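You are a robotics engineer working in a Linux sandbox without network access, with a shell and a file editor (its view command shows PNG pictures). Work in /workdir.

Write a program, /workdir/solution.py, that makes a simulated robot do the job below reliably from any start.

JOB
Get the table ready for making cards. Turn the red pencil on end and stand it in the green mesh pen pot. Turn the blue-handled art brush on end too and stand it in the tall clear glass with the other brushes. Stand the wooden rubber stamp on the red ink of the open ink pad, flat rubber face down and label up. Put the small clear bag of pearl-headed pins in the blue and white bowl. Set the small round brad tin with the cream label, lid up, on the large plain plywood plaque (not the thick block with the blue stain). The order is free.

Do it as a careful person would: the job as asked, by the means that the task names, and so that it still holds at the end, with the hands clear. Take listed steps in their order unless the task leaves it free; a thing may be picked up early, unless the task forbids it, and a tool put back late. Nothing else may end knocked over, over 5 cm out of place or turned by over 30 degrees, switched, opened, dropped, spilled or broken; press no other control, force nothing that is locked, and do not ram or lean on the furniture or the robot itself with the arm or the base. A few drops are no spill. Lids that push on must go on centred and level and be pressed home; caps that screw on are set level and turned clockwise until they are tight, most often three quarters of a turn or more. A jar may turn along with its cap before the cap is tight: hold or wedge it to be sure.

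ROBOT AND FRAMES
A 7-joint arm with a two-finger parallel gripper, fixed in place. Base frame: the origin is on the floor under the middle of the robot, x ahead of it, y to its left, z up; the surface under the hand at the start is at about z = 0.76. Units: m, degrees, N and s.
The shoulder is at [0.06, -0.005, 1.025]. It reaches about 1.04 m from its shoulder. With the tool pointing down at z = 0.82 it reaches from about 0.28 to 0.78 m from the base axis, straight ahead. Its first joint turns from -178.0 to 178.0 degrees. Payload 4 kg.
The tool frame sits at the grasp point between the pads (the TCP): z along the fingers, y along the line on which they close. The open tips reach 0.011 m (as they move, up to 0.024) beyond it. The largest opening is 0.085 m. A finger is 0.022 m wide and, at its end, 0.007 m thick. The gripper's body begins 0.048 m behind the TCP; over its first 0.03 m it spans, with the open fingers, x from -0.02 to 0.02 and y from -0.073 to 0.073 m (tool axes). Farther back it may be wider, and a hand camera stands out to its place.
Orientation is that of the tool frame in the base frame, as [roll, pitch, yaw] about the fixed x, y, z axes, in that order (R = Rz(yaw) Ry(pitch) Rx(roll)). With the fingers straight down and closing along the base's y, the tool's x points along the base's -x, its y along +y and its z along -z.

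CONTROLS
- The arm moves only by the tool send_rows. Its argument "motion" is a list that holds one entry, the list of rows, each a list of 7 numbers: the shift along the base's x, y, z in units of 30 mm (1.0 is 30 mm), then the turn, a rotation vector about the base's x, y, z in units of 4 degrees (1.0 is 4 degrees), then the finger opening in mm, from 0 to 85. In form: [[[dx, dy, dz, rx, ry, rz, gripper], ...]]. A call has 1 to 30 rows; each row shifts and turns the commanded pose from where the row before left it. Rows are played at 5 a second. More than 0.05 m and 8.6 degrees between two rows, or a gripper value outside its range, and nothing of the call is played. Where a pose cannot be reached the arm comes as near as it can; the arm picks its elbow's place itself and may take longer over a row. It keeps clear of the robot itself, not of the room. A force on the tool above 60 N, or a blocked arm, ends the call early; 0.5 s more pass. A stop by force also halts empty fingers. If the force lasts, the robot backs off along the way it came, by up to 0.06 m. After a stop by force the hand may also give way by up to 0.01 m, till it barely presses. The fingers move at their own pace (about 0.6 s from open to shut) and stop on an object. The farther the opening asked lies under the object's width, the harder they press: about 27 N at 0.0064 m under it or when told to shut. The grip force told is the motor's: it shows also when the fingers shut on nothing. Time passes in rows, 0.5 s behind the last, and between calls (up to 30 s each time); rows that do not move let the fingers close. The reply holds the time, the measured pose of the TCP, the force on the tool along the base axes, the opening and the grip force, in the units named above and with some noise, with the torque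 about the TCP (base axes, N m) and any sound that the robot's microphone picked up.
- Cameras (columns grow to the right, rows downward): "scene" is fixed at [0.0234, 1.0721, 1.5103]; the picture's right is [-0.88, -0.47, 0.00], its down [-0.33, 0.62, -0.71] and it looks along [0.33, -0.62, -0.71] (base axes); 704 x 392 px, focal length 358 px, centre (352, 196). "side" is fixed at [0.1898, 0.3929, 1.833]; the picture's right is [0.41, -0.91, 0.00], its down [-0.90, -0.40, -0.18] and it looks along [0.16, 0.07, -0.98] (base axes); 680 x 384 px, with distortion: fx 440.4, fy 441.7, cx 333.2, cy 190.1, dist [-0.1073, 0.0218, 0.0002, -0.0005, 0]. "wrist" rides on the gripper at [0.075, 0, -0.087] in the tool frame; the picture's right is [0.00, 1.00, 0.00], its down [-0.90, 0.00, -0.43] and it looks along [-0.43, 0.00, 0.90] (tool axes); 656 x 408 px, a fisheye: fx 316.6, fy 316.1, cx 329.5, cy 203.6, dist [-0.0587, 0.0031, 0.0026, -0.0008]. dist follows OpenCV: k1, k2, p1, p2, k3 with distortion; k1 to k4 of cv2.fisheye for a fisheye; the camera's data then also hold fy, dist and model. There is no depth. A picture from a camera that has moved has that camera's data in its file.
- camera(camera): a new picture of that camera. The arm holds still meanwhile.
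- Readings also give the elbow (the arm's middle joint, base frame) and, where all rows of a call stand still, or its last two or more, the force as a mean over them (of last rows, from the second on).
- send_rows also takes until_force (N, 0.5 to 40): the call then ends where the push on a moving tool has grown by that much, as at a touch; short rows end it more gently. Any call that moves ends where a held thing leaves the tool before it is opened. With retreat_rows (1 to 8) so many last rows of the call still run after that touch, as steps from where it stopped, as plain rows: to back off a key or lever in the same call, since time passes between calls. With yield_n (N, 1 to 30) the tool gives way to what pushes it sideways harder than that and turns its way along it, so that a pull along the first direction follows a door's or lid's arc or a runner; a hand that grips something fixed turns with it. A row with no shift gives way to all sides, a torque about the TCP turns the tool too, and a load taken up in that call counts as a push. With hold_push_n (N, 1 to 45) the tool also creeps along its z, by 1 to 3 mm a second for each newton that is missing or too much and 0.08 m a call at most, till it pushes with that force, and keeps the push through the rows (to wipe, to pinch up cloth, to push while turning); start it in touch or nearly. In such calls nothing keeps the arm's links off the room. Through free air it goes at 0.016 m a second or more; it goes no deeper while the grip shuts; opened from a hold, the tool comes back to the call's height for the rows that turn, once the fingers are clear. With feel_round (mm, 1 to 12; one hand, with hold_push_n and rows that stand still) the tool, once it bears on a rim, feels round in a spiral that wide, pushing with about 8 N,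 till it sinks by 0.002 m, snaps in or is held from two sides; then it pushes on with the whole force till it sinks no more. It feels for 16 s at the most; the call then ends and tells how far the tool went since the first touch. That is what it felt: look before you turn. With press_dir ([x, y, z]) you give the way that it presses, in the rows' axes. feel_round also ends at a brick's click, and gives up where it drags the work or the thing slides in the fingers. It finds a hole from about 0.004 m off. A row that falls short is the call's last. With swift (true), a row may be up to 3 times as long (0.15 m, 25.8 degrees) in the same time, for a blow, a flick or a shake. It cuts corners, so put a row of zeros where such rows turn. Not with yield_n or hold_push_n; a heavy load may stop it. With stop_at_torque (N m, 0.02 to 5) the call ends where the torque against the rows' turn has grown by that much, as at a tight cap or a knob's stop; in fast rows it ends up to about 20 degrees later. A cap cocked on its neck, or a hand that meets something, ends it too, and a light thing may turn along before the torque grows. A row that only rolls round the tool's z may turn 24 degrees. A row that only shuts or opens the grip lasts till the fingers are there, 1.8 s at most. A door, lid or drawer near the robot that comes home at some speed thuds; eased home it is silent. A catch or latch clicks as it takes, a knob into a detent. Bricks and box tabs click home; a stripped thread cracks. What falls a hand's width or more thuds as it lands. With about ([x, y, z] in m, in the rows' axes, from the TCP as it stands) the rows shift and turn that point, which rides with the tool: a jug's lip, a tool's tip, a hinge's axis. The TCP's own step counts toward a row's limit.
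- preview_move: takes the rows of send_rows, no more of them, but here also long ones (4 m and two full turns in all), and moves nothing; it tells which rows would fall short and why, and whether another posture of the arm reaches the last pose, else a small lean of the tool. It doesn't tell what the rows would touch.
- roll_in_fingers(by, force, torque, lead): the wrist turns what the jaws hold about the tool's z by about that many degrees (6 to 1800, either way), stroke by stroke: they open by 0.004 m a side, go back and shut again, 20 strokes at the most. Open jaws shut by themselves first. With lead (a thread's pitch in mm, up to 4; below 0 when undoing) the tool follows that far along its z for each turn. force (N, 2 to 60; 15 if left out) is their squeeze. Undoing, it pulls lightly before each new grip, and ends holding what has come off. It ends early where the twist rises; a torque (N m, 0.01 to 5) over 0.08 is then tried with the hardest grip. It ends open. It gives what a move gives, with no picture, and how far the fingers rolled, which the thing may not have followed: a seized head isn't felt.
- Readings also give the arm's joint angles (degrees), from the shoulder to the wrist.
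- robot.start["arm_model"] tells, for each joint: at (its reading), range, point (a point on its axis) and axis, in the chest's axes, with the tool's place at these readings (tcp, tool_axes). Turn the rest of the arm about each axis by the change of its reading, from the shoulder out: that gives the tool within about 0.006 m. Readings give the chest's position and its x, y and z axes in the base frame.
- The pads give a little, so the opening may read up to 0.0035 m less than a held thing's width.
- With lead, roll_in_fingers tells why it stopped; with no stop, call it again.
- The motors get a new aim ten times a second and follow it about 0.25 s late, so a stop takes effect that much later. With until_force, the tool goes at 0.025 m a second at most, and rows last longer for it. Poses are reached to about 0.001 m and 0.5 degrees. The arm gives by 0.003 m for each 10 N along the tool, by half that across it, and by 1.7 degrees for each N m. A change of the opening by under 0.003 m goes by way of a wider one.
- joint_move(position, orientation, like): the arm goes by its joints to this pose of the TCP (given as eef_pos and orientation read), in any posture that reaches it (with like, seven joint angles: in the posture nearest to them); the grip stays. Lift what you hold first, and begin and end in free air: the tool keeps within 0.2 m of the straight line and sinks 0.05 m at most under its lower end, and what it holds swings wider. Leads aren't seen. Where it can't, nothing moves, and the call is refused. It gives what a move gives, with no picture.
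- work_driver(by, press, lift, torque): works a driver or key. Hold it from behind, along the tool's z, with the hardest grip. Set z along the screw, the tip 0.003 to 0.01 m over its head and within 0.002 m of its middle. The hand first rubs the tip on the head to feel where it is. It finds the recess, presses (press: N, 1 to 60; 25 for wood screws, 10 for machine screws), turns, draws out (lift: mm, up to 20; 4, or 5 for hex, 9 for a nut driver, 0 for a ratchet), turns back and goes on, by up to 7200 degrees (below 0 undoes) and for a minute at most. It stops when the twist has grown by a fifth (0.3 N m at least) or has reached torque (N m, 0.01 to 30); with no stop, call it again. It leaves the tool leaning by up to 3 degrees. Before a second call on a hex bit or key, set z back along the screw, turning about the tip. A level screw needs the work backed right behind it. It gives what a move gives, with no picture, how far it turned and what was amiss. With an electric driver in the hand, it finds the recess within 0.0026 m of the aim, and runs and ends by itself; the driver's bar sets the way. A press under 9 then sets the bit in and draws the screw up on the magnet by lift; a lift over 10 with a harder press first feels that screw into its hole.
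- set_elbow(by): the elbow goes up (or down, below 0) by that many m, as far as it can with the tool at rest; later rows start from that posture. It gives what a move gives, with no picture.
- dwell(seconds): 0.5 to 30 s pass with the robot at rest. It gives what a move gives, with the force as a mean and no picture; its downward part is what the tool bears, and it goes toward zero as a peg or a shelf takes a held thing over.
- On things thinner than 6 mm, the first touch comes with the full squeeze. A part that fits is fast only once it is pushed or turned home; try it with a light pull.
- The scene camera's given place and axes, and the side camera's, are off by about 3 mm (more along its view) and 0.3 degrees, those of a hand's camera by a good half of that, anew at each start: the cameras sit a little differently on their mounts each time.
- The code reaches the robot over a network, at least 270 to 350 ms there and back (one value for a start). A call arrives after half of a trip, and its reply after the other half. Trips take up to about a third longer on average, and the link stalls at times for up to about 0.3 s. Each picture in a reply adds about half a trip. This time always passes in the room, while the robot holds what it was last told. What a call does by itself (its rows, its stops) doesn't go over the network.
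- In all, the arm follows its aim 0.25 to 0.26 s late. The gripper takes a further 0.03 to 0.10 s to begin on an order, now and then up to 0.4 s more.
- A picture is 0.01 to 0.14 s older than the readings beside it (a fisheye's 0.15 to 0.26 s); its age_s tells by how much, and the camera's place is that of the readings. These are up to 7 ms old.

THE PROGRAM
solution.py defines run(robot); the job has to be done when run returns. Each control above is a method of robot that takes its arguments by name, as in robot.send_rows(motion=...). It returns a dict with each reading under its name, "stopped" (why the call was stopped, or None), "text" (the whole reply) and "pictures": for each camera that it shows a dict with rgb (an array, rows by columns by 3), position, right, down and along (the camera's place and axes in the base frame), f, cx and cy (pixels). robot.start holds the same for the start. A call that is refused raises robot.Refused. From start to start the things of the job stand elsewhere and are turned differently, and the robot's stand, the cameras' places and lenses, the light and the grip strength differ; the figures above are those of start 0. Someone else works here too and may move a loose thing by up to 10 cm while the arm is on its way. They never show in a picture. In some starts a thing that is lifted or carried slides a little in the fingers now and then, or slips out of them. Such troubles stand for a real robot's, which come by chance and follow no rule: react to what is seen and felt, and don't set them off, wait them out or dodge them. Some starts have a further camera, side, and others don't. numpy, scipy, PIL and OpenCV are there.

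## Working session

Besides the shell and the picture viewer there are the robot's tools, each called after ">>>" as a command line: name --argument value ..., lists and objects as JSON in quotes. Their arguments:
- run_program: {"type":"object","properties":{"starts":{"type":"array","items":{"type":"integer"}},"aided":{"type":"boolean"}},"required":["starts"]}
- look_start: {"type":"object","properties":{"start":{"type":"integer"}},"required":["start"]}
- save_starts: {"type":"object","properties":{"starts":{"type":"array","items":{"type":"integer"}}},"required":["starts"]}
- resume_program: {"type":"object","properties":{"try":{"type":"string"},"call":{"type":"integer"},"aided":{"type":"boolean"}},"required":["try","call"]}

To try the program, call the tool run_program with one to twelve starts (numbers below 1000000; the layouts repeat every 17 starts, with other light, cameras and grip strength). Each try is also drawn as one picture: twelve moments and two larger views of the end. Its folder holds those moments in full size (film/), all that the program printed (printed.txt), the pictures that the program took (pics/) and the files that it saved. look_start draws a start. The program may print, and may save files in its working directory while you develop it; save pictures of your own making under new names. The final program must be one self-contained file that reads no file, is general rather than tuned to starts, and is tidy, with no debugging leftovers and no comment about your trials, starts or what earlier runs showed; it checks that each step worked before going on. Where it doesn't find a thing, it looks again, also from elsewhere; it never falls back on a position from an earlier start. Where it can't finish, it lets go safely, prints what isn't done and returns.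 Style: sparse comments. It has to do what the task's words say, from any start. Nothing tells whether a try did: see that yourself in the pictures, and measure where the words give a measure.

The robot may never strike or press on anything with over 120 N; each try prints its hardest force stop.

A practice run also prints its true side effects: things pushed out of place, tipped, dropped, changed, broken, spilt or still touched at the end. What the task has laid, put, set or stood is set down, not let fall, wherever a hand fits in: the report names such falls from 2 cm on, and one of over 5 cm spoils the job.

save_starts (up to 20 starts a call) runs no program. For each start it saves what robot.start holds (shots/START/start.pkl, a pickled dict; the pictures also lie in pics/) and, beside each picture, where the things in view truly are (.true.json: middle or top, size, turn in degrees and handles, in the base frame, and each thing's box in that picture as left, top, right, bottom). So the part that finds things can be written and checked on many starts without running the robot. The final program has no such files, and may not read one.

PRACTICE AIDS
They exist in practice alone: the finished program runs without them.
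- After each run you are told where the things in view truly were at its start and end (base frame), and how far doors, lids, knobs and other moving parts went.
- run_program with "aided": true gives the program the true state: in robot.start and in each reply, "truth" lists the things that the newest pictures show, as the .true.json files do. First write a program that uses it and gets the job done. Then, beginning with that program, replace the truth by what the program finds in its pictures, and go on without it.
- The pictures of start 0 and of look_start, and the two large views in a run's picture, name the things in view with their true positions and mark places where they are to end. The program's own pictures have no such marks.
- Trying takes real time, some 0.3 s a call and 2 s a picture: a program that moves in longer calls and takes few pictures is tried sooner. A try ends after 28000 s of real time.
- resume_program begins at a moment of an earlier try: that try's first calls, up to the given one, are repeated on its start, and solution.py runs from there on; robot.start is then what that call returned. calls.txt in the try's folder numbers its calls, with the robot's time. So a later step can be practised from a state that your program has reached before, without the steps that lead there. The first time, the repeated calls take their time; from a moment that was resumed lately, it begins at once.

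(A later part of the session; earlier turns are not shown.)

>>> run_program --starts '[221,225,229,232,236,237]' --aided true

```text
start 221: the program ran to its end; ended at 503 s after 267 calls; force stops 0; side effects: none; picture: runs/013_start221/film.png
truly, at the start (base frame, m): pencil middle [0.325, 0.491, 0.764], turned 104.0 degrees; pen pot middle [0.459, 0.439, 0.809], turned -123.0 degrees; art brush middle [0.364, 0.278, 0.765], turned 53.0 degrees; tall glass middle [0.625, 0.22, 0.835], turned 149.0 degrees; rubber stamp middle [0.513, 0.315, 0.774], turned -85.0 degrees; ink pad top [0.745, 0.423, 0.774], turned -170.0 degrees; bag of pearl pins middle [0.429, 0.625, 0.783], turned -104.0 degrees; cereal bowl middle [0.379, 0.755, 0.79], turned 4.0 degrees; round brad tin middle [0.606, 0.572, 0.769], turned -138.0 degrees; plywood plaque middle [0.228, 0.767, 0.764], turned 171.0 degrees
truly, at the end (base frame, m): pencil middle [0.48, 0.462, 0.85], turned -130.0 degrees; pen pot middle [0.459, 0.439, 0.809], turned -123.0 degrees; art brush middle [0.641, 0.234, 0.886], turned 25.0 degrees; tall glass middle [0.625, 0.22, 0.835], turned 150.0 degrees; rubber stamp middle [0.745, 0.425, 0.788], turned 11.0 degrees; ink pad top [0.745, 0.423, 0.774], turned -170.0 degrees; bag of pearl pins middle [0.38, 0.758, 0.804], turned -24.0 degrees; cereal bowl middle [0.379, 0.755, 0.79], turned 4.0 degrees; round brad tin middle [0.227, 0.766, 0.778], turned -107.0 degrees; plywood plaque middle [0.228, 0.767, 0.764], turned 171.0 degrees; art brush middle [0.605, 0.225, 0.886], turned 168.0 degrees; ink pad middle [0.751, 0.387, 0.768], turned -170.0 degrees; art brush middle [0.605, 0.213, 0.886], turned -161.0 degrees; art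 brush middle [0.629, 0.201, 0.884], turned -116.0 degrees; yarn pompom middle [0.803, 0.572, 0.917], turned -91.0 degrees; right chest handle middle [0.854, 0.55, 0.895], turned to 70.0 degrees (shut -50.0, open 78.0)
truly, parts that move: right chest buckle turns from 170 (shut) to 0 (open) degrees: 22 at the start, 22 to 22 on the way, 22 at the end; right chest handle turns from -50 (shut) to 78 (open) degrees: 70 at the start, 70 to 70 on the way, 70 at the end; charm organiser right clip turns from 0 (shut) to 100 (open) degrees: -0 at the start, -0 to -0 on the way, -0 at the end
[17] tin: the tin is not seen where it was
[21] tin: the tin is not seen where it was
[25] tin: the tin is not seen where it was
[73] All five things are in their places.

start 225: the program ran to its end; ended at 597 s after 288 calls; force stops 0; side effects: none; picture: runs/013_start225/film.png
truly, at the start (base frame, m): pencil middle [0.394, 0.301, 0.764], turned 78.0 degrees; pen pot middle [0.49, 0.306, 0.809], turned -93.0 degrees; art brush middle [0.318, 0.285, 0.765], turned 84.0 degrees; tall glass middle [0.516, 0.131, 0.835], turned -82.0 degrees; rubber stamp middle [0.47, 0.22, 0.774], turned -90.0 degrees; ink pad top [0.676, 0.279, 0.774], turned 93.0 degrees; bag of pearl pins middle [0.485, 0.437, 0.783], turned 115.0 degrees; cereal bowl middle [0.386, 0.697, 0.79], turned 166.0 degrees; round brad tin middle [0.606, 0.472, 0.769], turned -138.0 degrees; plywood plaque middle [0.236, 0.52, 0.764], turned -79.0 degrees; art brush middle [0.525, 0.112, 0.886], turned -64.0 degrees; art brush middle [0.528, 0.147, 0.884], turned 13.0 degrees; art brush middle [0.534, 0.12, 0.886], turned -33.0 degrees
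truly, at the end (base frame, m): pencil middle [0.519, 0.32, 0.85], turned -146.0 degrees; pen pot middle [0.49, 0.306, 0.809], turned -93.0 degrees; art brush middle [0.494, 0.133, 0.886], turned 179.0 degrees; tall glass middle [0.516, 0.131, 0.835], turned -82.0 degrees; rubber stamp middle [0.678, 0.278, 0.788], turned -87.0 degrees; ink pad top [0.676, 0.279, 0.774], turned 93.0 degrees; bag of pearl pins middle [0.386, 0.7, 0.804], turned -30.0 degrees; cereal bowl middle [0.386, 0.697, 0.79], turned 167.0 degrees; round brad tin middle [0.236, 0.52, 0.778], turned -108.0 degrees; plywood plaque middle [0.236, 0.52, 0.764], turned -79.0 degrees; art brush middle [0.529, 0.147, 0.884], turned 13.0 degrees; art brush middle [0.534, 0.12, 0.886], turned -33.0 degrees; art brush middle [0.525, 0.112, 0.886], turned -64.0 degrees; ink pad middle [0.64, 0.277, 0.768], turned 93.0 degrees; yarn pompom middle [0.803, 0.472, 0.917], turned -91.0 degrees; mount board gift tag middle [0.78, 0.12, 0.761], turned -62.0 degrees
truly, parts that move: charm organiser right clip turns from 0 (shut) to 100 (open) degrees: -0 at the start, -0 to -0 on the way, -0 at the end
[9] stamp: the stamp is not seen where it was
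[13] stamp: the stamp is not seen where it was
[17] stamp: the stamp is not seen where it was
[76] All five things are in their places.

start 229: the program ran to its end; ended at 412 s after 218 calls; force stops 0; side effects: none; picture: runs/013_start229/film.png
truly, at the start (base frame, m): pencil middle [0.296, 0.193, 0.764], turned -117.0 degrees; pen pot middle [0.493, 0.244, 0.809], turned 91.0 degrees; art brush middle [0.394, 0.212, 0.765], turned -97.0 degrees; tall glass middle [0.619, 0.107, 0.835], turned 105.0 degrees; rubber stamp middle [0.479, 0.105, 0.774], turned 94.0 degrees; ink pad top [0.649, 0.222, 0.774], turned -94.0 degrees; bag of pearl pins middle [0.599, 0.368, 0.783], turned 159.0 degrees; cereal bowl middle [0.26, 0.756, 0.79], turned 147.0 degrees; round brad tin middle [0.606, 0.472, 0.769], turned -138.0 degrees; plywood plaque middle [0.275, 0.505, 0.764], turned -170.0 degrees
truly, at the end (base frame, m): pencil middle [0.521, 0.26, 0.85], turned -156.0 degrees; pen pot middle [0.493, 0.244, 0.809], turned 91.0 degrees; art brush middle [0.639, 0.101, 0.886], turned -12.0 degrees; tall glass middle [0.619, 0.107, 0.835], turned 105.0 degrees; rubber stamp middle [0.647, 0.22, 0.788], turned -88.0 degrees; ink pad top [0.649, 0.221, 0.774], turned -94.0 degrees; bag of pearl pins middle [0.26, 0.757, 0.803], turned 165.0 degrees; cereal bowl middle [0.26, 0.756, 0.79], turned 147.0 degrees; round brad tin middle [0.274, 0.504, 0.778], turned -112.0 degrees; plywood plaque middle [0.275, 0.505, 0.764], turned -170.0 degrees; art brush middle [0.608, 0.125, 0.886], turned 123.0 degrees; art brush middle [0.6, 0.116, 0.886], turned 154.0 degrees; art brush middle [0.608, 0.09, 0.884], turned -161.0 degrees; ink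 pad middle [0.685, 0.219, 0.768], turned -94.0 degrees; mount board gift tag middle [0.78, 0.12, 0.761], turned -62.0 degrees; leather offcut middle [0.701, 0.029, 0.761], turned -70.0 degrees
truly, parts that move: right chest buckle turns from 170 (shut) to 0 (open) degrees: 22 at the start, 22 to 22 on the way, 22 at the end; charm organiser right clip turns from 0 (shut) to 100 (open) degrees: -0 at the start, -0 to -0 on the way, -0 at the end; charm organiser left clip turns from 0 (shut) to 100 (open) degrees: -0 at the start, -0 to -0 on the way, -0 at the end; press lever turns from 0 (shut) to 95 (open) degrees: -0 at the start, -0 to -0 on the way, -0 at the end
[8] stamp: the stamp is not seen where it was
[61] All five things are in their places.

start 232: the program ran to its end; ended at 642 s after 321 calls; force stops 0; side effects: none; picture: runs/013_start232/film.png
truly, at the start (base frame, m): pencil middle [0.293, 0.147, 0.764], turned -3.0 degrees; pen pot middle [0.52, 0.41, 0.809], turned -90.0 degrees; art brush middle [0.349, 0.281, 0.765], turned -80.0 degrees; tall glass middle [0.605, 0.18, 0.835], turned 64.0 degrees; rubber stamp middle [0.493, 0.264, 0.774], turned 38.0 degrees; ink pad top [0.713, 0.334, 0.774], turned 88.0 degrees; bag of pearl pins middle [0.48, 0.505, 0.783], turned 108.0 degrees; cereal bowl middle [0.332, 0.766, 0.79], turned 73.0 degrees; round brad tin middle [0.656, 0.522, 0.769], turned -138.0 degrees; plywood plaque middle [0.306, 0.524, 0.764], turned -122.0 degrees; art brush middle [0.586, 0.174, 0.884], turned 158.0 degrees; art brush middle [0.596, 0.2, 0.886], turned 113.0 degrees; art brush middle [0.608, 0.201, 0.886], turned 82.0 degrees; cream mount board middle [0.55, 0.05, 0.761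], turned -81.0 degrees
truly, at the end (base frame, m): pencil middle [0.544, 0.43, 0.85], turned 38.0 degrees; pen pot middle [0.52, 0.41, 0.809], turned -90.0 degrees; art brush middle [0.618, 0.195, 0.886], turned 32.0 degrees; tall glass middle [0.605, 0.18, 0.835], turned 64.0 degrees; rubber stamp middle [0.713, 0.333, 0.788], turned 88.0 degrees; ink pad top [0.713, 0.334, 0.774], turned 88.0 degrees; bag of pearl pins middle [0.332, 0.769, 0.804], turned 73.0 degrees; cereal bowl middle [0.332, 0.766, 0.79], turned 73.0 degrees; round brad tin middle [0.305, 0.523, 0.778], turned -115.0 degrees; plywood plaque middle [0.306, 0.524, 0.764], turned -122.0 degrees; art brush middle [0.591, 0.186, 0.881], turned 120.0 degrees; art brush middle [0.619, 0.178, 0.88], turned -29.0 degrees; art brush middle [0.607, 0.165, 0.881], turned -111.0 degrees; ink pad middle [0.677, 0.335, 0.768], turned 88.0 degrees; yarn pompom middle [0.853, 0.522, 0.917], turned -91.0 degrees; mount board gift tag middle [0.83, 0.17, 0.761], turned -62.0 degrees
truly, parts that move: charm organiser right clip turns from 0 (shut) to 100 (open) degrees: -0 at the start, -0 to -0 on the way, -0 at the end
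[37] brush: the brush has slid in the fingers
[43] brush: the brush has slid in the fingers
[47] brush: the brush has slid in the fingers
[60] pencil: the pencil is not seen where it was
[64] pencil: the pencil is not seen where it was
[68] pencil: the pencil is not seen where it was
[87] All five things are in their places.

start 236: the program ran to its end; ended at 524 s after 273 calls; force stops 0; side effects: none; picture: runs/013_start236/film.png
truly, at the start (base frame, m): pencil middle [0.448, 0.346, 0.764], turned -140.0 degrees; pen pot middle [0.618, 0.176, 0.809], turned -164.0 degrees; art brush middle [0.524, 0.008, 0.765], turned 96.0 degrees; tall glass middle [0.704, -0.04, 0.835], turned 85.0 degrees; rubber stamp middle [0.657, 0.079, 0.774], turned -95.0 degrees; ink pad top [0.831, 0.131, 0.774], turned -13.0 degrees; bag of pearl pins middle [0.481, 0.465, 0.783], turned 103.0 degrees; cereal bowl middle [0.411, 0.708, 0.79], turned 133.0 degrees; round brad tin middle [0.706, 0.321, 0.769], turned -138.0 degrees; plywood plaque middle [0.482, 0.183, 0.764], turned -4.0 degrees; art brush middle [0.689, -0.025, 0.886], turned 134.0 degrees; art brush middle [0.688, -0.052, 0.884], turned 179.0 degrees; art brush middle [0.7, -0.02, 0.886], turned 103.0 degrees
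truly, at the end (base frame, m): pencil middle [0.649, 0.183, 0.85], turned 13.0 degrees; pen pot middle [0.618, 0.176, 0.809], turned -164.0 degrees; art brush middle [0.721, -0.052, 0.886], turned -20.0 degrees; tall glass middle [0.704, -0.04, 0.835], turned 85.0 degrees; rubber stamp middle [0.833, 0.131, 0.788], turned 167.0 degrees; ink pad top [0.831, 0.132, 0.774], turned -13.0 degrees; bag of pearl pins middle [0.412, 0.711, 0.804], turned -29.0 degrees; cereal bowl middle [0.411, 0.708, 0.79], turned 133.0 degrees; round brad tin middle [0.481, 0.183, 0.778], turned -141.0 degrees; plywood plaque middle [0.482, 0.183, 0.764], turned -4.0 degrees; art brush middle [0.7, -0.02, 0.886], turned 103.0 degrees; art brush middle [0.689, -0.025, 0.886], turned 134.0 degrees; ink pad middle [0.839, 0.167, 0.768], turned -13.0 degrees; art brush middle [0.688, -0.052, 0.884], turned 179.0 degrees; yarn pompom middle [0.904, 0.321, 0.917], turned -91.0 degrees; right chest handle middle [0.955, 0.3, 0.895], turned to 70.0 degrees (shut -50.0, open 78.0)
truly, parts that move: right chest buckle turns from 170 (shut) to 0 (open) degrees: 22 at the start, 22 to 22 on the way, 22 at the end; right chest handle turns from -50 (shut) to 78 (open) degrees: 70 at the start, 70 to 70 on the way, 70 at the end; charm organiser right clip turns from 0 (shut) to 100 (open) degrees: -0 at the start, -0 to -0 on the way, -0 at the end; charm organiser left clip turns from 0 (shut) to 100 (open) degrees: -0 at the start, -0 to -0 on the way, -0 at the end
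[69] All five things are in their places.

start 237: the program ran to its end; ended at 548 s after 243 calls; force stops 0; side effects: none; picture: runs/013_start237/film.png
truly, at the start (base frame, m): pencil middle [0.301, 0.162, 0.764], turned -99.0 degrees; pen pot middle [0.542, 0.138, 0.809], turned -8.0 degrees; art brush middle [0.34, -0.028, 0.765], turned -169.0 degrees; tall glass middle [0.571, -0.084, 0.835], turned 127.0 degrees; rubber stamp middle [0.562, 0.018, 0.774], turned -49.0 degrees; ink pad top [0.807, 0.076, 0.774], turned 20.0 degrees; bag of pearl pins middle [0.455, 0.268, 0.783], turned -48.0 degrees; cereal bowl middle [0.458, 0.699, 0.79], turned -38.0 degrees; round brad tin middle [0.656, 0.272, 0.769], turned -138.0 degrees; plywood plaque middle [0.331, 0.499, 0.764], turned -9.0 degrees; art brush middle [0.549, -0.083, 0.886], turned 176.0 degrees; art brush middle [0.554, -0.072, 0.886], turned 145.0 degrees; art brush middle [0.567, -0.104, 0.884], turned -139.0 degrees
truly, at the end (base frame, m): pencil middle [0.573, 0.14, 0.85], turned -169.0 degrees; pen pot middle [0.542, 0.138, 0.809], turned -8.0 degrees; art brush middle [0.591, -0.075, 0.886], turned 6.0 degrees; tall glass middle [0.571, -0.084, 0.835], turned 127.0 degrees; rubber stamp middle [0.809, 0.077, 0.788], turned -159.0 degrees; ink pad top [0.806, 0.076, 0.774], turned 20.0 degrees; bag of pearl pins middle [0.459, 0.699, 0.804], turned -33.0 degrees; cereal bowl middle [0.458, 0.699, 0.79], turned -38.0 degrees; round brad tin middle [0.33, 0.499, 0.778], turned -101.0 degrees; plywood plaque middle [0.331, 0.499, 0.764], turned -9.0 degrees; ink pad middle [0.794, 0.109, 0.768], turned 20.0 degrees; yarn pompom middle [0.853, 0.272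, 0.917], turned -91.0 degrees; right chest handle middle [0.904, 0.25, 0.895], turned to 70.0 degrees (shut -50.0, open 78.0); art brush middle [0.554, -0.072, 0.886], turned 145.0 degrees; art brush middle [0.549, -0.083, 0.886], turned 176.0 degrees; art brush middle [0.567, -0.104, 0.884], turned -139.0 degrees
truly, parts that move: charm organiser right clip turns from 0 (shut) to 100 (open) degrees: -0 at the start, -0 to -0 on the way, -0 at the end; charm organiser left clip turns from 0 (shut) to 100 (open) degrees: -0 at the start, -0 to -0 on the way, -0 at the end; right chest handle turns from -50 (shut) to 78 (open) degrees: 70 at the start, 70 to 70 on the way, 70 at the end; right chest buckle turns from 170 (shut) to 0 (open) degrees: 22 at the start, 22 to 22 on the way, 22 at the end
[6] stamp: the arm finds no clear way
[7] stamp: the arm finds no clear way
[8] stamp: the arm finds no clear way
[9] stamp: the arm finds no clear way
[10] stamp: the arm finds no clear way
[11] stamp: the arm finds no clear way
[66] All five things are in their places.
```

```bash
cd /workdir && ls && wc -l src/* && ls runs && ls runs/013*
```

```text
build.sh
build_aided.sh
camtrue.pkl
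data.py
dbg.py
ev.py
layouts.py
mock.py
mont.py
pics
runs
shots
solution.py
src
src_bak1
src_bak2
start0
sub.py
t1.py
t10.py
t11.py
t12.py
t13.py
t14.py
t15.py
t16.py
t17.py
t18.py
t19.py
t2.py
t20.py
t21.py
t22.py
t23.py
t24.py
t25.py
t26.py
t3.py
t4.py
t5.py
t6.py
t6b.py
t7.py
t8.py
t9.py
v
vis.py
  363 src/a_geometry.py
  123 src/b_view.py
  351 src/c_eyes.py
   92 src/c_things.py
   88 src/d_pilot.py
  149 src/e_plan.py
  434 src/f_job.py
   25 src/x_dev.py
    8 src/x_probe.py
   44 src/x_truth_eyes.py
 1677 total
002_start0
003_start3
004_start0
005_start0
006_start15
006_start3
007_start1
007_start2
008_start1
009_start1
010_start1
010_start20
010_start38
010_start56
011_start102
011_start108
011_start109
011_start110
011_start111
011_start112
011_start113
011_start114
011_start115
011_start116
011_start117
011_start118
012_start204
012_start207
012_start219
013_start221
013_start225
013_start229
013_start232
013_start236
013_start237
runs/013_start221:
calls.txt
dev.txt
film
film.png
pics
printed.txt
solution.py
views.json

runs/013_start225:
calls.txt
dev.txt
film
film.png
pics
printed.txt
solution.py
views.json

runs/013_start229:
calls.txt
dev.txt
film
film.png
pics
printed.txt
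solution.py
views.json

runs/013_start232:
calls.txt
dev.txt
film
film.png
pics
printed.txt
solution.py
views.json

runs/013_start236:
calls.txt
dev.txt
film
film.png
pics
printed.txt
solution.py
views.json

runs/013_start237:
calls.txt
dev.txt
film
film.png
pics
printed.txt
solution.py
views.json
```

```bash
cd /workdir && cat src/a_geometry* src/b_view*
```

```text
"""Gets the table ready for making cards: stamp, tin, bag, brush and pencil go to their places.

A pose of the tool is [x, y, z, head, tilt, side]: head is the bearing of the hand camera, tilt
leans the fingers toward that bearing, side leans them across it (metres and degrees).
"""
from collections import Counter
from contextlib import suppress
from copy import copy
from dataclasses import dataclass, field, replace
from functools import lru_cache
from itertools import cycle, islice, product

import cv2
import numpy as np
from scipy.spatial import cKDTree
from scipy.spatial.transform import Rotation

TABLE = 0.76
UP = np.array([0.0, 0.0, 1.0])
SHOULDER = np.array([0.06, 0.0, 1.025])
CAMERA = np.array([0.075, 0.0, -0.087])
OPEN = 0.085


class Trouble(Exception):
    """A step did not work; the thing is looked for again and the step is tried anew."""


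class FellShort(Trouble):
    """The arm's joints did not allow a move."""


class NoWay(Trouble):
    """No free way was found for a move."""


# ---------------------------------------------------------------- geometry

def wrap(angle, period=360.0):
    return (angle + period / 2) % period - period / 2


def bearing(v):
    v = np.asarray(v)
    return np.degrees(np.arctan2(v[..., 1], v[..., 0]))


def outward(p):
    return bearing(np.asarray(p)[..., :2] - SHOULDER[:2])


def level(angle):
    a = np.radians(angle)
    return np.stack([np.cos(a), np.sin(a), np.zeros_like(a)], -1)


def unit(v):
    return v / np.linalg.norm(v, axis=-1, keepdims=True)


def spin(angle):
    return Rotation.from_euler("z", angle, degrees=True).as_matrix()


def axes(pose):
    pose = np.asarray(pose, float)
    euler = np.stack([pose[..., 5] + 180, -pose[..., 4], pose[..., 3]], -1).reshape(-1, 3)
    return Rotation.from_euler("xyz", euler, degrees=True).as_matrix().reshape(pose.shape[:-1] + (3, 3))


def pose_of(position, matrix):
    roll, pitch, yaw = Rotation.from_matrix(matrix).as_euler("xyz", degrees=True).T
    return np.concatenate([position, np.stack([yaw, -pitch, wrap(roll - 180)], -1)], -1)


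def pose_with(local, place, head, tilt, side=0.0):
    """The pose that brings the point `local` of the tool frame to `place`."""
    pose = np.array([0, 0, 0, head, tilt, side], float)
    pose[:3] = place - axes(pose) @ local
    return pose


def shifted(pose, by):
    return np.asarray(pose) + np.r_[by, 0, 0, 0]


def to_base(pose, local):
    pose = np.asarray(pose)
    return pose[..., None, :3] + local @ np.swapaxes(axes(pose), -1, -2)


def to_tool(pose, points):
    return (points - pose[:3]) @ axes(pose)


def ring(radius, z, count=None):
    count = count or max(8, int(radius * 1300))
    return radius * level(np.arange(count) * 360 / count) + z * UP


def line(a, b, step=0.005):
    return np.linspace(a, b, int(np.linalg.norm(np.subtract(b, a)) / step) + 2)


def sheet(length, width, z, step=0.005):
    x, y = np.meshgrid(line(-length / 2, length / 2, step), line(-width / 2, width / 2, step))
    return np.column_stack([x.ravel(), y.ravel(), np.full(x.size, z)])


def sampled(waypoints, step=0.04, turn=7.5):
    """Poses along straight legs between the waypoints, without the first one."""
    out = []
    for a, b in zip(waypoints[:-1], waypoints[1:]):
        n = int(np.ceil(max(np.linalg.norm(b[:3] - a[:3]) / step, np.linalg.norm(b[3:] - a[3:]) / turn, 1e-6)))
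        out += list(np.linspace(a, b, n + 1)[1:])
    return np.array(out)


# ---------------------------------------------------------------- the arm and the hand

class Arm:
    """Kinematics of the arm, for many postures at once."""

    def __init__(self, start):
        model = start["arm_model"]
        chest, chest_axes = np.array(start["chest position"]), np.array(start["chest axes"])
        self.home = np.radians(model["at"])
        self.low, self.high = np.radians(model["range"]).T
        self.points = chest + np.array(model["point"]) @ chest_axes
        self.axes = unit(np.array(model["axis"]) @ chest_axes)
        self.tcp = chest + np.array(model["tcp"]) @ chest_axes
        self.tool = Rotation.from_euler("xyz", start["orientation"], degrees=True).as_matrix()

    def forward(self, q):
        turn, shift = np.tile(np.eye(3), (len(q), 1, 1)), np.zeros((len(q), 3))
        points, directions = [], []
        for i, (point, axis) in enumerate(zip(self.points, self.axes)):
            points.append(turn @ point + shift)
            directions.append(turn @ axis)
            turn = turn @ Rotation.from_rotvec(np.outer(q[:, i] - self.home[i], axis)).as_matrix()
            shift = points[-1] - turn @ point
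        return turn @ self.tcp + shift, turn @ self.tool, np.stack(points, 1), np.stack(directions, 1)

    def guess(self, poses, flip):
        """An elbow-up posture; `flip` chooses between the two ways that the wrist can bend."""
        upper, fore, hand = 0.421, 0.314, 0.31
        goal = axes(poses)
        wrist = poses[:, :3] - hand * goal[:, :, 2] - SHOULDER
        span = np.clip(np.linalg.norm(wrist, axis=1), 0.25, upper + fore - 0.005)
        q = np.zeros((len(poses), 7))
        q[:, 0] = np.arctan2(wrist[:, 1], wrist[:, 0])
        q[:, 3] = np.arccos((span ** 2 - upper ** 2 - fore ** 2) / (2 * upper * fore))
        q[:, 1] = (np.arctan2(np.hypot(wrist[:, 0], wrist[:, 1]), wrist[:, 2])
                   - np.arctan2(fore * np.sin(q[:, 3]), upper + fore * np.cos(q[:, 3])))
        _, straight, _, directions = self.forward(q)
        roll, bend = directions[:, 4], directions[:, 5]
        basis = np.stack([np.cross(bend, roll), bend, roll], -1)
        rest = np.swapaxes(basis, 1, 2) @ goal @ np.swapaxes(straight, 1, 2) @ basis
        sign = -1 if flip else 1
        q[:, 4] = np.arctan2(sign * rest[:, 1, 2], sign * rest[:, 0, 2])
        q[:, 5] = sign * np.arccos(np.clip(rest[:, 2, 2], -1, 1))
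        q[:, 6] = np.arctan2(sign * rest[:, 2, 1], -sign * rest[:, 2, 0])
        return q

    def solve(self, poses, q, rounds=25):
        """Returns postures near q and their room to the joint limits (degrees; below 0 if unreached)."""
        goal = axes(poses)
        ease = np.radians([25, 25, 25, 20, 25, 20, 25])
        q = np.clip(q, self.low, self.high)
        for i in range(rounds + 1):
            position, matrix, points, directions = self.forward(q)
            error = np.hstack([poses[:, :3] - position,
                               0.3 * Rotation.from_matrix(goal @ np.swapaxes(matrix, 1, 2)).as_rotvec()])
            if i == rounds:
                break
            jac = np.concatenate([np.cross(directions, position[:, None] - points), 0.3 * directions], 2)
            pull = np.maximum(self.low + ease - q, 0) - np.maximum(q - self.high + ease, 0)
            pull[:, 2] -= 0.1 * q[:, 2]
            pull *= 0.4 * (i < rounds - 3)
            left = error - np.einsum("nij,ni->nj", jac, pull)
            step = pull + (jac @ np.linalg.solve(np.swapaxes(jac, 1, 2) @ jac + 3e-4 * np.eye(6), left[..., None]))[..., 0]
            q = np.clip(q + np.clip(step, -0.3, 0.3), self.low, self.high)
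        room = np.degrees(np.minimum(q - self.low, self.high - q))
        room[:, 3] = np.minimum(room[:, 3], np.degrees(q[:, 3]) - 14)
        return q, np.where(np.linalg.norm(error, axis=1) < 0.003, room.min(1), -1.0)

    def follow(self, stages, flip):
        """For each chain of poses: the postures at its two ends, and the least room along it."""
        first, room = self.solve(stages[0], self.guess(stages[0], flip))
        last = first
        for poses in stages[1:]:
            last, more = self.solve(poses, last, 12)
            room = np.minimum(room, more)
        return first, last, np.minimum(room, 25 - 0.02 * np.degrees(np.abs(first[:, 4])))

    def postures(self, stages):
        """As follow, with the wrist bent the way that leaves more room."""
        one, other = self.follow(stages, False), self.follow(stages, True)
        better = other[2] > one[2]
        return [np.where(better, b.T, a.T).T for a, b in zip(one, other)]

    def room_along(self, q, routes):
        """The least room to the joint limits along each route, starting from the posture q."""
        paths = [sampled(route, 0.01, 2.0) for route in routes]
        stages = np.stack([path[np.linspace(0, len(path) - 1, 36).astype(int)] for path in paths], 1)
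        q, least = np.tile(q, (len(routes), 1)), np.inf
        for poses in stages[1:]:
            q, room = self.solve(poses, q, 7)
            least = np.minimum(least, room)
        return least

    def forearm(self, q):
        points = self.forward(q)[2]
        return points[:, None, 5] + np.linspace(0, 1, 8)[:, None] * (points[:, None, 3] - points[:, None, 5])


def tip_reach(width):
    """How far the finger tips stand beyond the TCP."""
    return np.sqrt(0.0575 ** 2 - (0.037 - (OPEN - width) / 2) ** 2) - 0.033


@lru_cache(maxsize=64)
def hand_balls(width):
    """The hand as balls [x, y, z, radius] in the tool frame."""
    tip, half, shut = tip_reach(width), width / 2, 1 - width / OPEN
    knuckle = np.array([0.062 - 0.007 * shut, -0.087 + 0.024 * shut])
    joint = np.array([half + 0.0255, tip - 0.051])
    pivot = np.array([half + 0.0075, tip - 0.0445])
    pad = np.array([half + 0.0037, tip - 0.0037])
    parts = [(pad, pad - [0, 0.032], (-0.0073, 0, 0.0073), 0.0039),
             (pad + [0.006, -0.018], joint, (-0.007, 0, 0.007), 0.007),
             (joint, knuckle, (-0.007, 0.007), 0.008),
             (knuckle, (0.03, -0.083), (-0.007, 0.007), 0.009),
             (pivot, (0.013, -0.077), (-0.013, 0, 0.013), 0.007)]
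    balls = [[x, s * y, z, r] for a, b, xs, r in parts for y, z in line(a, b, 1.5 * r) for x in xs for s in (-1, 1)]
    balls += [[x, y, -0.085, 0.022] for x in (-0.012, 0.012) for y in (-0.022, 0, 0.022)]
    balls += [[0, 0, -0.115, 0.043]] + [[0, 0, z, 0.048] for z in np.arange(-0.15, -0.32, -0.032)]
    balls += [[0.083, 0, -0.104, 0.03], [0.05, 0, -0.12, 0.02]]
    balls += [[0.06, y, -0.155, 0.022] for y in (-0.03, 0, 0.03)]
    return np.array(balls)


class Obstacles:
    """Things to keep clear of; those that tip easily get a margin."""

    def __init__(self, things):
        groups = {}
        for thing in things:
            groups.setdefault(0.008 * (thing.name in ("glass", "pot")), []).append(thing.points())
        self.trees = {margin: cKDTree(np.vstack(points)) for margin, points in groups.items()}

    def gaps(self, points):
        gaps = np.full(points.shape[:-1], 0.13)
        for margin, tree in self.trees.items():
            gaps = np.minimum(gaps, tree.query(points, distance_upper_bound=0.14)[0] - margin)
        return gaps


def clearance(poses, balls, obstacles):
    """The least gap between the balls and the obstacles at each pose, up to 0.08 m."""
    return np.minimum((obstacles.gaps(to_base(poses, balls[:, :3])) - balls[:, 3]).min(-1), 0.08)


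def lowest(poses, balls):
    return (to_base(poses, balls[:, :3])[..., 2] - balls[:, 3]).min(-1)


class Room:
    """Finds ways for the hand, with what it holds, between the things on the table."""

    def __init__(self, balls, obstacles, far):
        self.balls, self.obstacles, self.far = balls, obstacles, far

    def crowding(self, waypoints, least, floor):
        """How closely a way passes by things; None if it is under `floor` or nearer than `least` (at start, at end)."""
        poses = sampled(waypoints, 0.025, 8.0)
        if lowest(poses, self.balls).min() < floor:
            return None
        gaps = clearance(poses, self.balls, self.obstacles)
        return np.maximum(0.055 - gaps, 0).sum() if (gaps >= np.linspace(*least, len(gaps) + 1)[1:]).all() else None

    def gate(self, pose, height, inward):
        """The pose raised to a height and drawn toward the robot, if the way there is free."""
        gate = shifted(pose, max(0, height - pose[2]) * UP - inward * level(outward(pose)))
        gap = clearance(pose[None], self.balls, self.obstacles)[0]
        least = min(0.02, gap - 0.002) if inward else min(0.003, gap - 0.003)
        return None if self.crowding([pose, gate], (least, least), 0) is None else gate

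    def routes(self, start, goal):
        """Free ways of straight legs, the shortest first; some turn the hand on the spot, near the robot."""
        ends = np.array([start, goal])
        turn = goal[3] - start[3]
        rounds = [0, -np.copysign(360, turn)][:1 + (abs(turn) > 20)]
        least = np.minimum(0.024, clearance(ends, self.balls, self.obstacles)) - 0.004
        floor = min(TABLE + 0.035, lowest(ends, self.balls).min()) - 0.004
        crowding = self.crowding(ends, least, floor)
        found = [] if crowding is None else [(len(sampled(ends)) + 40 * crowding, list(ends))]
        across = level(bearing(goal - start) + 90)
        radius = np.linalg.norm(ends[:, :2] - SHOULDER[:2], axis=1).mean()
        for lift, inward in product((0, 0.04, 0.08, 0.13, 0.19, 0.26), (0, 0.1)):
            height = max(start[2], goal[2]) + lift
            leave, arrive = self.gate(start, height, inward), self.gate(goal, height, inward)
            if leave is None or arrive is None:
                continue
            for more in rounds:
                extra = np.array([0, 0, 0, more, 0, 0])
                middle = (leave + arrive + extra) / 2
                vias = [[np.r_[(SHOULDER + (radius - inward) * level(outward(middle)) + bow * across)[:2], middle[2:]]]
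                        for bow in (0, -0.1, 0.1)]
                if abs(turn + more) > 60 and not inward:
                    spots = [(SHOULDER + 0.42 * level(outward(end)))[:2] for end in ends]
                    vias += [[np.r_[spot, leave[2:]], np.r_[spot, arrive[2:]] + extra] for spot in spots]
                for via in vias:
                    route = [start, leave, *via, arrive + extra, goal + extra]
                    crowding = self.crowding(route[1:-1], (0.02, 0.02), TABLE + 0.03)
                    if crowding is not None:
                        found.append((len(sampled(route)) + 40 * crowding, route))
        return [route for _, route in sorted(found, key=lambda item: item[0])]

    def gates(self, arm, pose, q):
        """Poses high over the given one from which the arm reaches it in a straight line, with their postures."""
        poses = [self.gate(pose, height, inward) for height in (1.0, 1.08, 1.16, 1.24) for inward in (0, 0.1, 0.2)]
        poses = np.unique([p for p in poses if p is not None] + [pose], axis=0)
        postures, fits = np.tile(q, (len(poses), 1)), True
        for part in (0.25, 0.5, 0.75, 1.0):
            postures, room = arm.solve(pose + part * (poses - pose), postures, 10)
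            fits = fits & (room > 2)
        fits |= (poses == pose).all(1)
        return list(zip(poses[fits], postures[fits]))

    def legs(self, arm, corners):
        """Cuts a way through the postures into nearly straight joint moves; None unless it is high and free."""
        legs = []
        for a, b in zip(corners[:-1], corners[1:]):
            postures = np.linspace(a, b, 31)
            poses = pose_of(*arm.forward(postures)[:2])
            x, _, z = to_base(poses, self.balls[:, :3]).T
            if (lowest(poses, self.balls).min() < TABLE + 0.14 or x[z < 1.25].max(initial=0) > self.far + 0.08
                    or poses[:, 0].min() < 0.1 or poses[:, 2].max() > 1.45
                    or clearance(poses, self.balls, self.obstacles).min() < 0.055):
                return None
            for count in (1, 2, 3, 5, 6):
                parts = [poses[i:i + 30 // count + 1, :3] for i in range(0, 30, 30 // count)]
                if all(cKDTree(line(p[0], p[-1])).query(p)[0].max() < 0.16
                       and p[:, 2].min() > min(p[0, 2], p[-1, 2]) - 0.035 for p in parts):
                    break
            legs += list(zip(poses, postures))[30 // count::30 // count]
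        return legs

    def swings(self, arm, start, q, goal, then):
        """Free ways that change the arm's posture high over the table: where to leave, and the joint moves."""
        chains = [arm.follow([np.array([p]) for p in (goal, *then)], flip) for flip in (False, True)]
        enough = np.clip(max(room[0] for _, _, room in chains), 0, 10)
        arrivals = [gate for first, _, room in chains if room[0] >= enough for gate in self.gates(arm, goal, first[0])]
        pairs = sorted(product(self.gates(arm, start, q), arrivals),
                       key=lambda pair: np.abs(pair[0][1] - pair[1][1]).max()
                       + 3 * np.linalg.norm(pair[0][0] - start) + 3 * np.linalg.norm(pair[1][0] - goal))
        for straighten, ((leave, first), (_, last)) in product((False, True), pairs):
            folded = np.radians([np.clip(outward(leave), 0, 40), -15, 0, 125])
            between = [np.r_[folded, p[4], np.copysign(0.2, p[5]), p[6]] for p in (first, last)] if straighten else []
            legs = self.legs(arm, [first, *between, last])
            if legs:
                yield leave, legs


# ---------------------------------------------------------------- pictures

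def ramp(value, start, end):
    return np.clip((value - start) / (end - start), 0, 1).astype(np.float32)


def blur(image, sigma):
    return cv2.GaussianBlur(image.astype(np.float32), (0, 0), sigma)


def closed(image, size):
    return cv2.morphologyEx(image, cv2.MORPH_CLOSE, cv2.getStructuringElement(cv2.MORPH_ELLIPSE, (size, size)))


class View:
    """A picture of the hand camera: its geometry, and maps from 0 to 1 of what each pixel looks like."""

    def __init__(self, picture, pose, width, error):
        self.pose = pose
        self.position = picture["position"] + axes(pose) @ error
        self.matrix = np.array([picture["right"], picture["down"], picture["along"]], np.float32)
        self.focal = np.array([picture["f"], picture["fy"]], np.float32)
        self.centre = np.array([picture["cx"], picture["cy"]], np.float32)
        self.bend = np.array([*picture["dist"][::-1], 1], np.float32)
        rgb = blur(np.asarray(picture["rgb"]), 0.6) + 4
        hand = hand_balls(round(min(width, OPEN), 3))
        hand = hand[(hand[:, 2] > -0.1) & (hand[:, 0] < 0.03)]
        self.lens = np.hypot(*(np.indices(rgb.shape[:2]).T - self.centre[::-1]).T) < 0.99 * self.focal[0]
        self.free, centres = self.lens.astype(np.float32), to_base(pose, hand[:, :3])
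        for pixel, radius in zip(self.project(centres).astype(int), self.pixels_across(hand[:, 3] + 0.0025, centres)):
            cv2.circle(self.free, pixel.tolist(), int(radius), 0, -1)
        self.maps = self.classify(rgb / self.white(rgb))

    def project(self, points):
        local = (points - self.position).astype(np.float32) @ self.matrix.T
        across = np.hypot(local[..., 0], local[..., 1]) + 1e-9
        angle = np.minimum(np.arctan2(across, local[..., 2]), 1.4)
        bent = angle * np.polyval(self.bend, angle ** 2)
        return local[..., :2] * (bent / across)[..., None] * self.focal + self.centre

    def pixels_across(self, size, places):
        return (self.focal[0] * size / np.linalg.norm(places - self.position, axis=-1)).astype(int) + 1

    def behind(self, points):
        """The same view, without the pixels that a thing with these points hides."""
        view, outline = copy(self), cv2.convexHull(self.project(points).astype(np.int32))
        view.free = cv2.fillConvexPoly(self.free.copy(), outline, 0)
        cv2.polylines(view.free, [outline], True, 0, int(self.pixels_across(0.013, points.mean(0))))
        return view

    def of_hand(self, **maps):
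        """The same view with other maps, and with the hand not left out."""
        view = copy(self)
        view.free, view.maps = self.lens.astype(np.float32), maps
        return view

    def white(self, rgb):
        """The colour that the bare table has, or would have, at each pixel."""
        small, free = rgb[2::4, 2::4], self.free[2::4, 2::4] > 0
        light = small.mean(2)
        tint = small / light[..., None]
        table = free & (light > 0.7 * np.percentile(light[free], 85))
        usual = np.median(small[table], axis=0)
        white = usual
        for slack in (0.09, 0.05):
            near = table & (np.abs(tint - white / white.mean(-1, keepdims=True)).max(2) < slack)
            white = (blur(small * near[..., None], 14) + 0.02 * usual) / (blur(near, 14)[..., None] + 0.02)
        return cv2.resize(white.astype(np.float32), rgb.shape[1::-1])

    @staticmethod
    def classify(colour):
        r, g, b = np.moveaxis(np.log(colour), 2, 0)
        light = colour.mean(2)
        warm, cool = r - g, b - g
        wood = ramp(-cool, 0.1, 0.22) * ramp(warm, 0.02, 0.09) * ramp(warm + cool, 0.12, 0) * ramp(light, 0.22, 0.36)
        line = 1 - light / closed(light, 9)
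        spot = 1 - light / closed(light, 25)
        tinge = b - r
        blue, blue_line = ramp(tinge, 0.15, 0.55), ramp(tinge + closed(-tinge, 9), 0.02, 0.15)
        cream, glare = ramp(-tinge, 0.03, 0.12) * ramp(light, 0.5, 0.7), ramp(light, 1.05, 1.2)
        return {"light": ramp(light, 0, 1.2),
                "red": ramp(warm + np.minimum(cool, 0), 0.08, 0.45),
                "green": ramp(g - np.maximum(r, b), 0.08, 0.35),
                "blue": blue,
                "blue line": blue_line,
                "rim": np.maximum(blue, blue_line * ramp(tinge, -0.03, 0.03)),
                "wood": wood,
                "cream": cream,
                "label": np.maximum(cream, glare),
                "print": np.maximum(ramp(line, 0.03, 0.4), 0.15 * glare),
                "dark": ramp(light, 0.62, 0.35),
                "line": ramp(line, 0.03, 0.4),
                "spot": ramp(spot, 0.1, 0.5),
                "plain": ramp(np.abs(warm) + np.abs(cool), 0.16, 0.08) * ramp(light, 0.5, 0.65) * ramp(line, 0.12, 0.05)}

    def worth(self, places):
        """How finely the picture shows each place; 0 for places well outside it."""
        way = places - self.position
        distance = np.linalg.norm(way, axis=1)
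        inside = (np.abs(self.project(places) - self.centre) < self.centre + 0.08 * self.focal / distance[:, None]).all(1)
        return inside * np.abs(way[:, 2]) / distance ** 4


def read(views, kind, points, frames):
    """The mean of a map over a thing's points, and the share of them in sight, for each frame (origin, axes)."""
    means, shares = [], []
    for origins, matrices in zip(*(np.array_split(part, 1 + len(part) // 8000) for part in frames)):
        world = origins[:, None] + points @ np.swapaxes(matrices, 1, 2)
        total, weight, seen = np.zeros(len(world)), np.full(len(world), 1e-9), np.zeros(world.shape[:2], bool)
        for view in views:
            worth = view.worth(world.mean(1))
            near = worth > 0
            if near.any():
                pixels = view.project(world[near])
                free = cv2.remap(view.free, pixels, None, cv2.INTER_LINEAR) > 0.99
                total[near] += worth[near] * (free * cv2.remap(view.maps[kind], pixels, None, cv2.INTER_LINEAR)).sum(1)
                weight[near] += worth[near] * free.sum(1)
                seen[near] |= free
        means.append(total / weight)
        shares.append(seen.mean(1))
    return np.concatenate(means), np.concatenate(shares)
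```

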